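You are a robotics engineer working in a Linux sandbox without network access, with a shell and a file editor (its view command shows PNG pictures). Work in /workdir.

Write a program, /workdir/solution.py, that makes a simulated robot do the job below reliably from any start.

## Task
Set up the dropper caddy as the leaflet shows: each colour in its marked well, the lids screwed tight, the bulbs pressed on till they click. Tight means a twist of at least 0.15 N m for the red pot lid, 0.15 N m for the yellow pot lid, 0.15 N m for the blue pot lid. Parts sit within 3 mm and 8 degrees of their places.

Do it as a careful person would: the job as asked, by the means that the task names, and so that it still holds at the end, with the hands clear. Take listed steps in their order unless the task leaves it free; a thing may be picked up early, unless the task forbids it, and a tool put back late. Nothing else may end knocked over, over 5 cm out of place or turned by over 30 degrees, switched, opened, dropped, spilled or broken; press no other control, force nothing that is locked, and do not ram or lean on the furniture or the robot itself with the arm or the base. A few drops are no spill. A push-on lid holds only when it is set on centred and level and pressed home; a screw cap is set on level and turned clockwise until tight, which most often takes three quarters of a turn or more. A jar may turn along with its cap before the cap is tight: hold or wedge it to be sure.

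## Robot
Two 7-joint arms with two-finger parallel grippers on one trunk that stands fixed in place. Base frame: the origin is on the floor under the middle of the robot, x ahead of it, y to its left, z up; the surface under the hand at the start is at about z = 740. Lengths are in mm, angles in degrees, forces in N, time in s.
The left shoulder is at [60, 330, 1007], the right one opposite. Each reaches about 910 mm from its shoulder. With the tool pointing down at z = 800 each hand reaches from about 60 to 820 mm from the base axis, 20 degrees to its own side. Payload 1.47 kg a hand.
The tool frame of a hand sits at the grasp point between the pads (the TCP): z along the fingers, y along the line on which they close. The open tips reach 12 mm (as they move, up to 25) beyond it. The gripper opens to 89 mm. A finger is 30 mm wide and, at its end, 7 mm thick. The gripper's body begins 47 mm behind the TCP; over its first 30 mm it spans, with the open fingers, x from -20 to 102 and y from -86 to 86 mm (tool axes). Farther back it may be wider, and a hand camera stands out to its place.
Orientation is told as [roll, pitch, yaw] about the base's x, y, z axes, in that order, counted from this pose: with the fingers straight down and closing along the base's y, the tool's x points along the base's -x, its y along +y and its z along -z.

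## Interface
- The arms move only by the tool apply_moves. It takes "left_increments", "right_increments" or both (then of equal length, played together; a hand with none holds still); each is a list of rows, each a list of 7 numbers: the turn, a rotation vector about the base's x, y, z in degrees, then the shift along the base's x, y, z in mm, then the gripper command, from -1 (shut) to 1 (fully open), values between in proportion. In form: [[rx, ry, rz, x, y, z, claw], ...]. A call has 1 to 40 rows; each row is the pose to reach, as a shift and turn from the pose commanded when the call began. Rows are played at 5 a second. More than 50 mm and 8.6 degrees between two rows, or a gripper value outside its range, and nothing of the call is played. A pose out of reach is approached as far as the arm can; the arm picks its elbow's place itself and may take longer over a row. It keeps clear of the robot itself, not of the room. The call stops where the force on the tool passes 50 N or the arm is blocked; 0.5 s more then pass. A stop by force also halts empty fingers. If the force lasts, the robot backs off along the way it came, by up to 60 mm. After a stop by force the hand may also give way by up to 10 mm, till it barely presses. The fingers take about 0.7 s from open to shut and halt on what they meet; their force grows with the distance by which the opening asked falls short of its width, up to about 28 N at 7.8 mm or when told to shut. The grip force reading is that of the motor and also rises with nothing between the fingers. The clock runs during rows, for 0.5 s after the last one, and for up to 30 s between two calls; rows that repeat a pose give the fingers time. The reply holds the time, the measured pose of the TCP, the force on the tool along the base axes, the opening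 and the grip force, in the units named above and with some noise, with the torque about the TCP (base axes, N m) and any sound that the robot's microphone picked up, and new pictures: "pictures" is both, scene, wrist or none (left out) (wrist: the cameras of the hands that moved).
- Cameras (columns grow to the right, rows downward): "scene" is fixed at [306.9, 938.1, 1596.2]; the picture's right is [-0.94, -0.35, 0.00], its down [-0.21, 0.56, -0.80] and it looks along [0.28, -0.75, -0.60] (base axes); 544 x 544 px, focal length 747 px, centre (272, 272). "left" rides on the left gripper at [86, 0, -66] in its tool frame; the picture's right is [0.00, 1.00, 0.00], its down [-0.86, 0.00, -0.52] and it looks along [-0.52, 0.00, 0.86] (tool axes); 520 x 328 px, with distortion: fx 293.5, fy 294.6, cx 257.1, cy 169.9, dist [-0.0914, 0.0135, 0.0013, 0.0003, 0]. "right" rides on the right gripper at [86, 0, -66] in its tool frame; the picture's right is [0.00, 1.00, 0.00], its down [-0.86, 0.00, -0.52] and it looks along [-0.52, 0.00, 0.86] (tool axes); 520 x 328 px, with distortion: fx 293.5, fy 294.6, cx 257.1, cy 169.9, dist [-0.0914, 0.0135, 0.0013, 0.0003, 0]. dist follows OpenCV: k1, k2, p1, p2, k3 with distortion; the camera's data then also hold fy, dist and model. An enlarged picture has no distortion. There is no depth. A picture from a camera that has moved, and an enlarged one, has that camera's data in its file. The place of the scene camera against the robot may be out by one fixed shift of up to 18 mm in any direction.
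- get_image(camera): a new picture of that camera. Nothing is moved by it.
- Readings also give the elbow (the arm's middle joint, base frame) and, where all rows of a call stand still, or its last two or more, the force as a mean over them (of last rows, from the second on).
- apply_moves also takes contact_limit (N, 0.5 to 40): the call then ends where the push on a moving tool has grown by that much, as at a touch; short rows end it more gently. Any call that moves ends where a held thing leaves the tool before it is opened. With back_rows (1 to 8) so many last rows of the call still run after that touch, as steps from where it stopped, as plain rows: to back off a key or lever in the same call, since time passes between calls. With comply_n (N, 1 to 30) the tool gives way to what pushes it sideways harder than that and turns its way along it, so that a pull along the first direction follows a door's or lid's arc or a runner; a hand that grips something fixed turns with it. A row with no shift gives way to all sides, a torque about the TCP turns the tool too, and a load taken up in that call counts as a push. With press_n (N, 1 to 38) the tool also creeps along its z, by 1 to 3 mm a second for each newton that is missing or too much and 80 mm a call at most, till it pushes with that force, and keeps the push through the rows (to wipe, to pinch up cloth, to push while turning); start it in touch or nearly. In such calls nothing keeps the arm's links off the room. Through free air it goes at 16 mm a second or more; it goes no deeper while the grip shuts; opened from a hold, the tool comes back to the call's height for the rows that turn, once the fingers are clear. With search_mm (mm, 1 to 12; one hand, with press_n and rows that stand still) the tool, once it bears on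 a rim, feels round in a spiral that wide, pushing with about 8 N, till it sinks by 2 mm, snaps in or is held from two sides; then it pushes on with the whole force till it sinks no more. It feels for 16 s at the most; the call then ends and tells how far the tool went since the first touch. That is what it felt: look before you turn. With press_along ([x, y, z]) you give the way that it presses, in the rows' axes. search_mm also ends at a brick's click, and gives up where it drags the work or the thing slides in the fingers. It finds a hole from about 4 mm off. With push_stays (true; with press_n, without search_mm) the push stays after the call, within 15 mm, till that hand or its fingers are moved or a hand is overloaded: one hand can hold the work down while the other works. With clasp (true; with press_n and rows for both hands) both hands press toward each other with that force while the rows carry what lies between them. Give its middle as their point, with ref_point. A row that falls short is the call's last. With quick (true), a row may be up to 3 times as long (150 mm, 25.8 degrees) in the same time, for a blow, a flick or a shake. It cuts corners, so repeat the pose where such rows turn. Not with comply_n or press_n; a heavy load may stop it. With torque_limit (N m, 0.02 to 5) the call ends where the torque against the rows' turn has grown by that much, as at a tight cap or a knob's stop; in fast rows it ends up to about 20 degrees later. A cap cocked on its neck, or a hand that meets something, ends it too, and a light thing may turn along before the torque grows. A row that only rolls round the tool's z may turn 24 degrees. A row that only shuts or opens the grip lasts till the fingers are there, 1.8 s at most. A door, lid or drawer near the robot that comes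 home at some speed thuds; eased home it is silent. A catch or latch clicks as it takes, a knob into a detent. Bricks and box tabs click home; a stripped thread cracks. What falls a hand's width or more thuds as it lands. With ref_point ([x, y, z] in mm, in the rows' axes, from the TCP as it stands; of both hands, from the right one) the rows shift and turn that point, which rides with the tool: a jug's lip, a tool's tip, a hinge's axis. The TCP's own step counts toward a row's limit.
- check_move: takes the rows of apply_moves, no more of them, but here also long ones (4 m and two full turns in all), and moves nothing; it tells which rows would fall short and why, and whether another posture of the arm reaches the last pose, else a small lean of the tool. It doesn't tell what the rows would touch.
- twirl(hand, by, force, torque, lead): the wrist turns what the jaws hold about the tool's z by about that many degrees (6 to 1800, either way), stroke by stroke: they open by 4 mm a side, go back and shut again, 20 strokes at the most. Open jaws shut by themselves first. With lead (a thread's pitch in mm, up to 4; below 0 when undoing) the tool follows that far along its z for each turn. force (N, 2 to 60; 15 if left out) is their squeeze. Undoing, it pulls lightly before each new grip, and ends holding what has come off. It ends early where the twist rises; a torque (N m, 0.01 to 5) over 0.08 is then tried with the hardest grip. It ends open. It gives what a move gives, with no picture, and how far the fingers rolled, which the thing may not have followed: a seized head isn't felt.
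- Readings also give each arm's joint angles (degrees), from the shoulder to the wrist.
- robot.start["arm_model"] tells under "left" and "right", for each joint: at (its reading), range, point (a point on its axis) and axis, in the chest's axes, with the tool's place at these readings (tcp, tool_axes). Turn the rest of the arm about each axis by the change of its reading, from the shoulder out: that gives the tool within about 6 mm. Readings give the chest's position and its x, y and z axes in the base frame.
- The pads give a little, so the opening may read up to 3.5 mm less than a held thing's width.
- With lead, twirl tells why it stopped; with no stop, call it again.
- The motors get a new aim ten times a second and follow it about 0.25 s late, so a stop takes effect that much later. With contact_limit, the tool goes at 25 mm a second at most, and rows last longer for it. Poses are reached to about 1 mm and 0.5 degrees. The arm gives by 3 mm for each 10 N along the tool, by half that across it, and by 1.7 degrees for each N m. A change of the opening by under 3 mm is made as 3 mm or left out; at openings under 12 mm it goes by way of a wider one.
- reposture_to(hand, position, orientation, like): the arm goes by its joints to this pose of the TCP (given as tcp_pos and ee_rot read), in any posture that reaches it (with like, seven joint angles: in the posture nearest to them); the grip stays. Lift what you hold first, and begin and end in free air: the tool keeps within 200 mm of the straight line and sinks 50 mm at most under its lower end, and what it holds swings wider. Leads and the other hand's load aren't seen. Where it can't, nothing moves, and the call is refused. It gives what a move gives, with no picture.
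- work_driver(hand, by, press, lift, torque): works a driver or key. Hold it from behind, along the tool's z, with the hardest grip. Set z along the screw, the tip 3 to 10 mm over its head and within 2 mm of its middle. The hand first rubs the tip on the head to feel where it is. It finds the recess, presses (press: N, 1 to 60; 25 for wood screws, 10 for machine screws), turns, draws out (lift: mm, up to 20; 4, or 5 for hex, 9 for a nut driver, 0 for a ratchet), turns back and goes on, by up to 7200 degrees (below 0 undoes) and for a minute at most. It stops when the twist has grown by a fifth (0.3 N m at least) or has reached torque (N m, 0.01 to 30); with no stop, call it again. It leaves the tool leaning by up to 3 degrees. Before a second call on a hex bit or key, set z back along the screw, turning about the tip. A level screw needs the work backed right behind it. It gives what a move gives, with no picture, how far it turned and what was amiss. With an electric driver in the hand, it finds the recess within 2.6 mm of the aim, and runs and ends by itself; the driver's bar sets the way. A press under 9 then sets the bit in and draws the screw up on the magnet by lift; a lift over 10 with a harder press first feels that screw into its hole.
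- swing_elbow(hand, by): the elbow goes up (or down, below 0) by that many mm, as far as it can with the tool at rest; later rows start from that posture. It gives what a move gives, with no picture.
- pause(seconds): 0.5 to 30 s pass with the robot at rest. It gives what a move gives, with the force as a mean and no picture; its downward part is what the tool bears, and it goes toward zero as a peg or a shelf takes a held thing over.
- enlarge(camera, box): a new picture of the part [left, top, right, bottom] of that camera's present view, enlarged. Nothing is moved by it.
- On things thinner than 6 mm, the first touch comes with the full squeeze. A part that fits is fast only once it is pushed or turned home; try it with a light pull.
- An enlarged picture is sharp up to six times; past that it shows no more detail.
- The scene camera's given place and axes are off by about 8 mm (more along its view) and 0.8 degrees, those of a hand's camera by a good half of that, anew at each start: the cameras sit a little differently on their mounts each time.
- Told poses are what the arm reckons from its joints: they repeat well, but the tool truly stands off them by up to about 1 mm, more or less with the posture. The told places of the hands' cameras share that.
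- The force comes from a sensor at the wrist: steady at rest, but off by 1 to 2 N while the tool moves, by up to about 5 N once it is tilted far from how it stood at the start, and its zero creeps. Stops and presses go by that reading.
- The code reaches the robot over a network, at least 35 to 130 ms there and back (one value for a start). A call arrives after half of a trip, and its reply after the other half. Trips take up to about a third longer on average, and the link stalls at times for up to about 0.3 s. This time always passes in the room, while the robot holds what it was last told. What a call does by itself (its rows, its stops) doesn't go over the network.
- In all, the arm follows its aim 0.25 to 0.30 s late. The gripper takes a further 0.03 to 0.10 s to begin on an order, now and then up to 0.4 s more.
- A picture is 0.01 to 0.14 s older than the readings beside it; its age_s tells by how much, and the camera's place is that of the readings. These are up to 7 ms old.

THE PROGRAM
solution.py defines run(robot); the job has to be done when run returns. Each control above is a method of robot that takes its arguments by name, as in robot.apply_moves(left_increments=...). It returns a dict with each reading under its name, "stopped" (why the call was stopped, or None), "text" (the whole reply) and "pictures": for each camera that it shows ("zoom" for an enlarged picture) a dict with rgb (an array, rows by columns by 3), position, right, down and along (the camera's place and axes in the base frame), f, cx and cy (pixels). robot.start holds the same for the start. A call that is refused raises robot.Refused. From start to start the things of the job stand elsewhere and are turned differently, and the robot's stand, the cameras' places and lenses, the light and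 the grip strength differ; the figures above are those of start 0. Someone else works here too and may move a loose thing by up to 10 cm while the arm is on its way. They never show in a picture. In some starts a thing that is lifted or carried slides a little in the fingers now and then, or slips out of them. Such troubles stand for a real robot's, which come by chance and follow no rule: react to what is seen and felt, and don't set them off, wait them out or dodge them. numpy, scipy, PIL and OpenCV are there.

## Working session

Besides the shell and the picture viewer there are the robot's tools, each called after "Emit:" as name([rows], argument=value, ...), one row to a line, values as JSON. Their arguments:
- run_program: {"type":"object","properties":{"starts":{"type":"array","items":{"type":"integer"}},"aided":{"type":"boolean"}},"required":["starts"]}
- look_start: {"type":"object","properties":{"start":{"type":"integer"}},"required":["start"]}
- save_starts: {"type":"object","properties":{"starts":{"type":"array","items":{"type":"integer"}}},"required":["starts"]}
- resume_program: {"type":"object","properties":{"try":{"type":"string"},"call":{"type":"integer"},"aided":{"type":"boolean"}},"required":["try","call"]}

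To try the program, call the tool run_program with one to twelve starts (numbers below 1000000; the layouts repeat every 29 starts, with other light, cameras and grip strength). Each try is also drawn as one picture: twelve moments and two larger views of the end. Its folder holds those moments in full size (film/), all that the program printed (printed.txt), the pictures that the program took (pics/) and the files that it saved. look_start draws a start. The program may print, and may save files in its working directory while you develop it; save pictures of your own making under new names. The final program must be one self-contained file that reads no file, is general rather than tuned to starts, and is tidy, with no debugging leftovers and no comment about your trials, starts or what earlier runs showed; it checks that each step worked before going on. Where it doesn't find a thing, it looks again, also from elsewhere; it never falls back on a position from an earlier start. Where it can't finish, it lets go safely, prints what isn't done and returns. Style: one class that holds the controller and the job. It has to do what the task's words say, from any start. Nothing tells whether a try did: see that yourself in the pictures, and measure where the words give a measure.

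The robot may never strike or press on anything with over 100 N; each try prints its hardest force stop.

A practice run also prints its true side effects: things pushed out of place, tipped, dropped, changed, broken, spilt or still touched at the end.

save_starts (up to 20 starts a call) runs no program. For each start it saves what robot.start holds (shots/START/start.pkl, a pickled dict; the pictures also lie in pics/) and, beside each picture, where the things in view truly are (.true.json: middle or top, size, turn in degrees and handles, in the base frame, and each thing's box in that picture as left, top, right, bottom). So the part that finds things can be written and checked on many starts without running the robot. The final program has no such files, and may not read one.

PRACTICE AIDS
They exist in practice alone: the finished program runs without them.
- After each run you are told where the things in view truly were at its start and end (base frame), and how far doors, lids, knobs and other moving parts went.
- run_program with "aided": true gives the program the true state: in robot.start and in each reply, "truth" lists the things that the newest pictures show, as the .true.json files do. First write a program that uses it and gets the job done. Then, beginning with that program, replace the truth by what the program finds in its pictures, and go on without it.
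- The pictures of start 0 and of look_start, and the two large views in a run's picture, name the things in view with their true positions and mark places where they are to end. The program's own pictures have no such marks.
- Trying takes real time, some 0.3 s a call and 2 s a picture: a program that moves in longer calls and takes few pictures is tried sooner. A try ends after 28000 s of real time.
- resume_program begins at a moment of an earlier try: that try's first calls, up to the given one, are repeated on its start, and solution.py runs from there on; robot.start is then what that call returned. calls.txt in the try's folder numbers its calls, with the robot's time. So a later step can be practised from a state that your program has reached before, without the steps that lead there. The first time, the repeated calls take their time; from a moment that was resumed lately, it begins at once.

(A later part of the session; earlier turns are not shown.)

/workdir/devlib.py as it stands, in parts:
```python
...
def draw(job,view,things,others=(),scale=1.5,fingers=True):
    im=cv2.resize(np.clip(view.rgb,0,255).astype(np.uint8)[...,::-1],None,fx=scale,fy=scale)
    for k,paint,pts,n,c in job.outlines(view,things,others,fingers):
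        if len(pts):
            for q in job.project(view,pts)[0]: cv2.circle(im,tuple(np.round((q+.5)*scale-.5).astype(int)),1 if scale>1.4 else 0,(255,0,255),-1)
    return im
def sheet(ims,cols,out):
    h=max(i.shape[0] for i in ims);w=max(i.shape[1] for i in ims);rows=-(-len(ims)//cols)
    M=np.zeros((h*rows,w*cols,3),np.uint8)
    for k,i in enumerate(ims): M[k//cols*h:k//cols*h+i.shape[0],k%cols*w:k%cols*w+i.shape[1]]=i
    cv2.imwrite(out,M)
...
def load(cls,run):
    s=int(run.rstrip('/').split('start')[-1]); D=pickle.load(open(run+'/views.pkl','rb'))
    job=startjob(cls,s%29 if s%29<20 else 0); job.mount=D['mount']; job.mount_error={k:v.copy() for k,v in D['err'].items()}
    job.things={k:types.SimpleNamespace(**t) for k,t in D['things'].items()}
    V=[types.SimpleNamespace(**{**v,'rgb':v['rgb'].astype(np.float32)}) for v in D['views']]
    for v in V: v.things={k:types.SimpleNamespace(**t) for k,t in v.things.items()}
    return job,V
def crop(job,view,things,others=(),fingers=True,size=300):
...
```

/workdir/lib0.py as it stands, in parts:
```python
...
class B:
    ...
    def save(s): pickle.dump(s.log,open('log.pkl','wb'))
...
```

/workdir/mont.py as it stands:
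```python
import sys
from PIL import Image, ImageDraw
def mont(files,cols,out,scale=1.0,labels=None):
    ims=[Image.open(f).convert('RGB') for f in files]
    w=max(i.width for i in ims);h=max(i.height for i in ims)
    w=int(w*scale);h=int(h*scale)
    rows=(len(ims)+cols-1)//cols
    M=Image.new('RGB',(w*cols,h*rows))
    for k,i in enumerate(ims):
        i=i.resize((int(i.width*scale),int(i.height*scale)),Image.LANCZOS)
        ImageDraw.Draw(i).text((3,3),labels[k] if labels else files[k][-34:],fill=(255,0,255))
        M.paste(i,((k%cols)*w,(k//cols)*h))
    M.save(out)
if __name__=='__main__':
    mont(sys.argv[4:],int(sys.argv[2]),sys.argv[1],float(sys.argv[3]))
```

```bash
cd /workdir && grep -v snap runs/013*/trace.txt | cut -c1-250; python3 - <<'E'
import numpy as np,devlib as D
from solution import *
job,V=D.load(CaddyJob,'runs/013_start13')
ims=[]
for i in (2,4,6,7,8,9,11,13,14):
    v=V[i]; job.things=v.things; T=[v.things[k] for k in [('bulb','red')]]
    ims.append(D.draw(job,v,T,[u for u in v.things.values() if all(u is not t for t in T)],scale=0.8,fingers=False))
D.sheet(ims,3,'v/a.png')
E
```

```text
#212 apply r t=418.7 p=[572.6, -131.8, 843.0] r=[0.1, 0.1, -159.1] F=[-0.4, -0.3, 0.4] T=[0.03, -0.06, -0.01] w=51.5 g=0.0 j7=24.8  
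   fit red bulb [572.7, -133.1, 745.0] yaw -0.8 tilt 0.0 match 1.00 seen 1.00 true [573.0, -133.0] z[745.0, 794.0] yaw -85.0 tilt 0
#214 apply r t=421.9 p=[572.7, -133.2, 789.3] r=[0.1, 0.1, -159.1] F=[-0.4, -0.1, 0.4] T=[0.01, -0.06, -0.01] w=51.5 g=0.0 j7=27.2 {'contact_limit': 6} 
   fit red bulb [572.2, -133.6, 745.0] yaw 1.6 tilt 0.0 match 0.95 seen 0.96 true [573.0, -133.0] z[745.0, 794.0] yaw -85.0 tilt 0
#216 apply r t=423.0 p=[572.2, -133.8, 788.4] r=[-0.1, -0.1, -158.7] F=[-0.4, -0.3, 0.3] T=[0.02, -0.06, -0.01] w=51.5 g=0.0 j7=26.6  
#217 apply r t=424.4 p=[572.3, -134.2, 788.5] r=[-0.1, -0.1, -158.7] F=[-0.46, -0.08, 0.4] T=[0.01, -0.06, -0.01] w=28.5 g=2.0 j7=26.6  
#219 apply r t=426.2 p=[572.3, -134.0, 788.7] r=[-0.1, -0.1, -158.7] F=[-0.5, -0.07, 0.43] T=[0.02, -0.06, -0.01] w=26.0 g=4.2 j7=26.6  
#221 apply r t=428.1 p=[572.2, -133.7, 788.7] r=[-0.2, -0.1, -158.7] F=[-0.6, 0.04, 0.4] T=[0.03, -0.06, -0.01] w=23.5 g=12.9 j7=26.5  
#223 apply r t=429.9 p=[572.1, -133.5, 788.8] r=[-0.2, -0.1, -158.7] F=[-0.62, -0.02, 0.36] T=[0.02, -0.07, -0.01] w=22.5 g=17.9 j7=26.5  
#225 apply r t=431.0 p=[572.1, -133.4, 788.8] r=[-0.2, -0.1, -158.7] F=[-0.53, -0.08, 0.35] T=[0.0, -0.07, -0.01] w=21.5 g=25.2 j7=26.5  
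#227 apply r t=434.5 p=[403.9, 124.4, 934.3] r=[-0.2, 0.1, -127.0] F=[-0.56, 0.28, 0.09] T=[0.03, -0.07, -0.01] w=21.5 g=25.7 j7=22.8  
   fit red stem [404.8, 125.6, 831.8] yaw 51.8 tilt 0.1 match 0.93 seen 0.49 true [403.0, 124.0] z[763.0, 856.0] yaw -36.0 tilt 0
#229 apply r t=436.3 p=[405.2, 125.8, 906.6] r=[-0.2, -0.2, -127.1] F=[-0.6, -0.1, 0.2] T=[0.01, -0.08, -0.01] w=30.5 g=28.4 j7=23.6  
   fit red stem [405.1, 126.0, 831.8] yaw 44.1 tilt 0.1 match 1.00 seen 0.24 true [403.0, 124.0] z[763.0, 856.0] yaw -36.0 tilt 0
#231 apply r t=438.1 p=[405.3, 126.0, 898.6] r=[-0.2, -0.2, -127.1] F=[-0.5, -0.5, 0.6] T=[0.05, -0.05, -0.01] w=30.8 g=28.6 j7=23.8 {'contact_limit': 4} stopped in row 5 (right hand): TOUCH; 's line, as far along as the tool got
  held red bulb [405.4, 125.9, 854.8] yaw 33.2 tilt 0.1 match 1.00 seen 1.00 true [405.0, 126.0] z[855.0, 904.0] yaw -52.0 tilt 0 [405.1412149  125.98570784 845.7707646 ]
CHECKPOINT bulb call 231
#232 apply r t=439.8 p=[405.0, 126.2, 897.0] r=[-0.2, -0.2, -127.1] F=[-0.97, -1.29, 3.88] T=[-0.03, -0.01, -0.01] w=30.8 g=27.6 j7=23.9 {'press_n': 5} 
  held red bulb [405.1, 126.1, 853.2] yaw 33.2 tilt 0.1 match 1.00 seen 1.00 true [405.0, 126.0] z[854.0, 903.0] yaw -52.0 tilt 0  true [404.0, 125.0] z[763.0, 856.0] yaw -35.0 tilt 1
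#234 apply r t=441.5 p=[405.1, 125.6, 887.5] r=[-0.2, -0.3, -127.1] F=[-1.02, -0.92, 2.81] T=[-0.03, -0.05, -0.01] w=30.8 g=27.5 j7=24.2 {'press_n': 9} 
  held red bulb [405.2, 125.4, 843.7] yaw 33.2 tilt 0.2 match 1.00 seen 1.00 true [405.0, 126.0] z[844.0, 893.0] yaw -52.0 tilt 0  true [405.0, 125.0] z[763.0, 856.0] yaw -35.0 tilt 1
#236 apply r t=443.2 p=[405.3, 126.0, 887.1] r=[-0.1, -0.2, -127.1] F=[-1.9, -3.27, 10.83] T=[-0.21, 0.01, -0.01] w=30.8 g=27.5 j7=24.3 {'press_n': 13} 
  held red bulb [405.5, 125.8, 843.3] yaw 33.2 tilt 0.1 match 1.00 seen 1.00 true [405.0, 126.0] z[844.0, 893.0] yaw -52.0 tilt 0  true [405.0, 125.0] z[762.0, 856.0] yaw -35.0 tilt 1
#238 apply r t=444.9 p=[405.3, 126.5, 886.8] r=[-0.1, -0.1, -127.1] F=[-2.26, -4.32, 16.18] T=[-0.2, 0.03, -0.01] w=30.8 g=27.8 j7=24.3 {'press_n': 17} 
  held red bulb [405.6, 126.4, 843.0] yaw 33.2 tilt 0.1 match 1.00 seen 1.00 true [405.0, 127.0] z[843.0, 893.0] yaw -52.0 tilt 0  true [405.0, 125.0] z[762.0, 856.0] yaw -35.0 tilt 2
  held red bulb [406.2, 126.9, 842.0] yaw 33.2 tilt 0.4 match 1.00 seen 1.00 true [406.0, 127.0] z[842.0, 892.0] yaw -51.0 tilt 2  true [405.0, 126.0] z[762.0, 856.0] yaw -35.0 tilt 2
#242 apply r t=448.8 p=[405.7, 126.6, 886.6] r=[0.1, 0.0, -127.1] F=[-0.33, -0.35, 0.54] T=[0.03, -0.03, -0.02] w=48.5 g=0.0 j7=24.3  
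#243 apply r t=450.0 p=[404.7, 124.9, 933.7] r=[0.0, 0.1, -127.1] F=[-0.5, -0.3, 0.2] T=[0.03, -0.07, -0.01] w=48.5 g=0.1 j7=22.1  
   fit red bulb [405.0, 123.6, 843.3] yaw 29.9 tilt 0.4 match 0.98 seen 0.74 true [404.0, 124.0] z[843.0, 892.0] yaw -51.0 tilt 0
```

View /workdir/v/a.png

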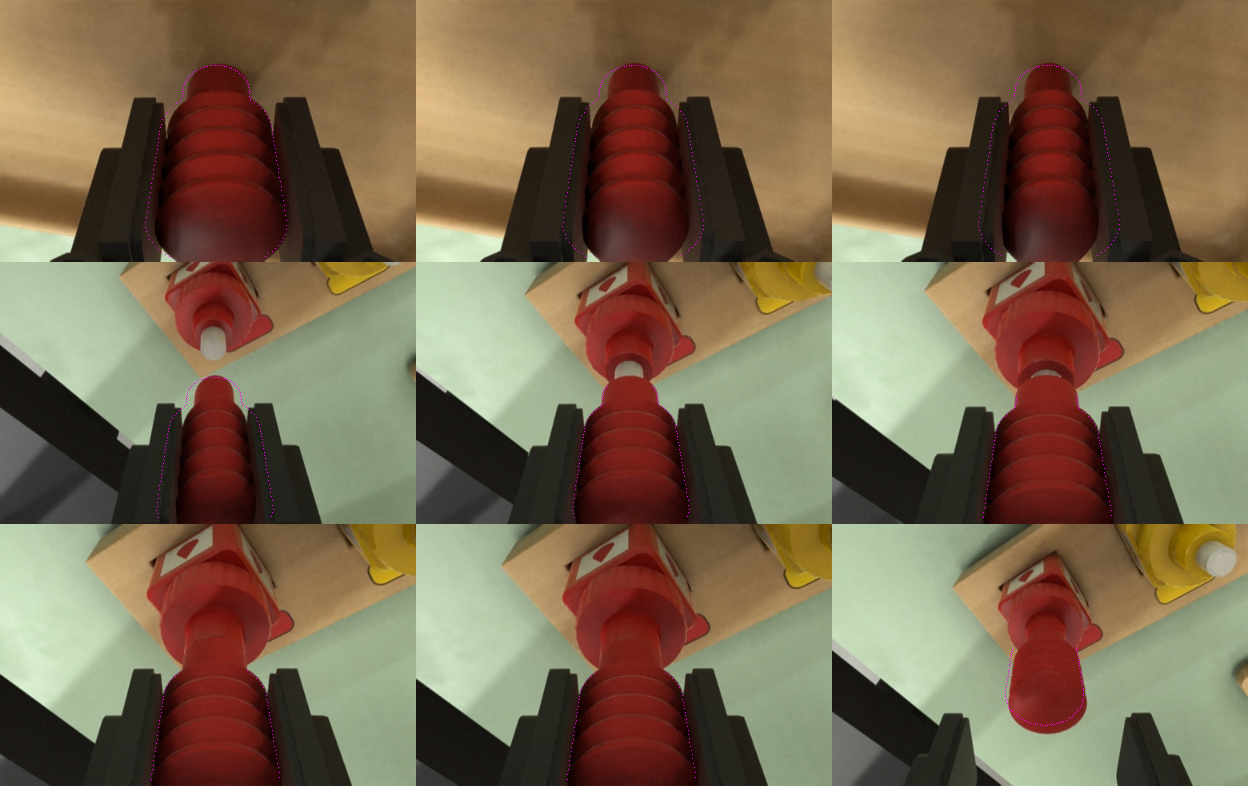

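```bash
cd /workdir && grep "^#240" runs/013*/trace.txt; ls runs/013_start13/film; python3 - <<'E'
import pickle
D=pickle.load(open('runs/013_start13/views.pkl','rb'))
for v in D['views']:
    T=v['truth']; print(v['n'],[ (T[k]['centre'],T[k]['tilt']) for k in ('dropper tray','yellow dropper bulb','blue dropper bulb','blue dropper stem') if k in T])
E
python3 - <<'E'
import glob,sys
sys.path.insert(0,'/workdir')
from mont import mont
f=sorted(glob.glob('/workdir/runs/013_start13/film/*'))
mont(f[:12],4,'/workdir/v/a.png',0.6)
E
```

```text
#240 apply r t=446.6 p=[405.7, 127.0, 885.8] r=[0.1, 0.1, -127.1] F=[-2.7, -5.55, 20.57] T=[-0.27, 0.02, -0.02] w=30.5 g=27.3 j7=24.5 {'press_n': 22} heard: snap
00_126s.png
01_142s.png
02_159s.png
03_182s.png
04_206s.png
05_234s.png
06_272s.png
07_303s.png
08_342s.png
09_381s.png
10_426s.png
11_450s.png
213 [([662.0, -125.0, 777.0], 0), ([633.0, -82.0, 769.0], 0), ([641.0, -172.0, 769.0], 0), ([742.0, -55.0, 796.0], 0)]
215 [([662.0, -125.0, 777.0], 0), ([633.0, -82.0, 769.0], 0), ([641.0, -172.0, 769.0], 0), ([742.0, -55.0, 796.0], 0)]
218 [([662.0, -125.0, 777.0], 0), ([633.0, -82.0, 769.0], 0), ([641.0, -172.0, 769.0], 0), ([742.0, -55.0, 796.0], 0)]
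220 [([662.0, -125.0, 777.0], 0), ([633.0, -82.0, 769.0], 0), ([641.0, -172.0, 769.0], 0), ([742.0, -55.0, 796.0], 0)]
222 [([662.0, -125.0, 777.0], 0), ([633.0, -82.0, 769.0], 0), ([641.0, -172.0, 769.0], 0), ([742.0, -55.0, 796.0], 0)]
224 [([662.0, -125.0, 777.0], 0), ([633.0, -82.0, 769.0], 0), ([641.0, -172.0, 769.0], 0), ([742.0, -55.0, 796.0], 0)]
226 [([662.0, -125.0, 777.0], 0), ([633.0, -82.0, 769.0], 0), ([641.0, -172.0, 769.0], 0), ([742.0, -55.0, 796.0], 0)]
228 [([648.0, -127.0, 777.0], 0), ([661.0, -81.0, 761.0], 90), ([666.0, -171.0, 761.0], 90), ([729.0, -57.0, 796.0], 0)]
230 [([648.0, -127.0, 777.0], 0), ([661.0, -81.0, 761.0], 90), ([666.0, -171.0, 761.0], 90), ([729.0, -57.0, 796.0], 0)]
233 [([648.0, -127.0, 777.0], 0), ([661.0, -81.0, 761.0], 90), ([666.0, -171.0, 761.0], 90), ([729.0, -57.0, 796.0], 0)]
235 [([648.0, -127.0, 777.0], 0), ([661.0, -81.0, 761.0], 90), ([666.0, -171.0, 761.0], 90), ([729.0, -57.0, 796.0], 0)]
237 [([648.0, -127.0, 777.0], 0), ([661.0, -81.0, 761.0], 90), ([666.0, -171.0, 761.0], 90), ([729.0, -57.0, 796.0], 0)]
239 [([648.0, -127.0, 777.0], 0), ([661.0, -81.0, 761.0], 90), ([666.0, -171.0, 761.0], 90), ([729.0, -57.0, 796.0], 0)]
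241 [([648.0, -127.0, 777.0], 0), ([661.0, -81.0, 761.0], 90), ([666.0, -171.0, 761.0], 90), ([729.0, -57.0, 796.0], 0)]
244 [([648.0, -127.0, 777.0], 0), ([661.0, -81.0, 761.0], 90), ([666.0, -171.0, 761.0], 90), ([729.0, -57.0, 796.0], 0)]
```

View /workdir/v/a.png

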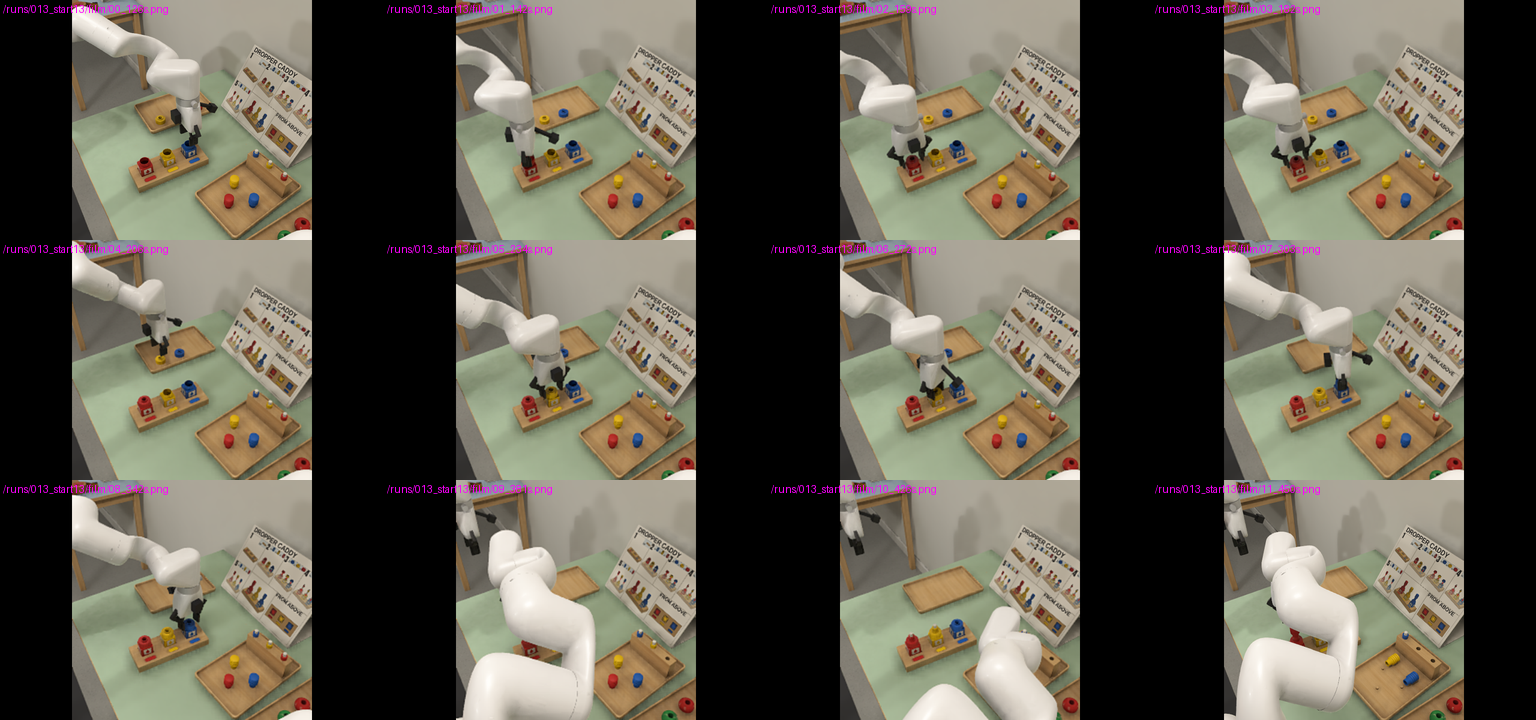

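```bash
cd /workdir && python3 - <<'E'
from PIL import Image
import glob
im=Image.open('runs/013_start13/film/11_450s.png'); print(im.size)
w,h=im.size
a=im.crop((int(w*.55),int(h*.55),w,h)).resize((640,640),Image.LANCZOS)
b=Image.open('runs/013_start13/film/08_342s.png').crop((int(w*.55),int(h*.55),w,h)).resize((640,640),Image.LANCZOS)
M=Image.new('RGB',(1280,640)); M.paste(b,(0,0)); M.paste(a,(640,0)); M.save('v/a.png')
E
```

```text
(640, 400)
```

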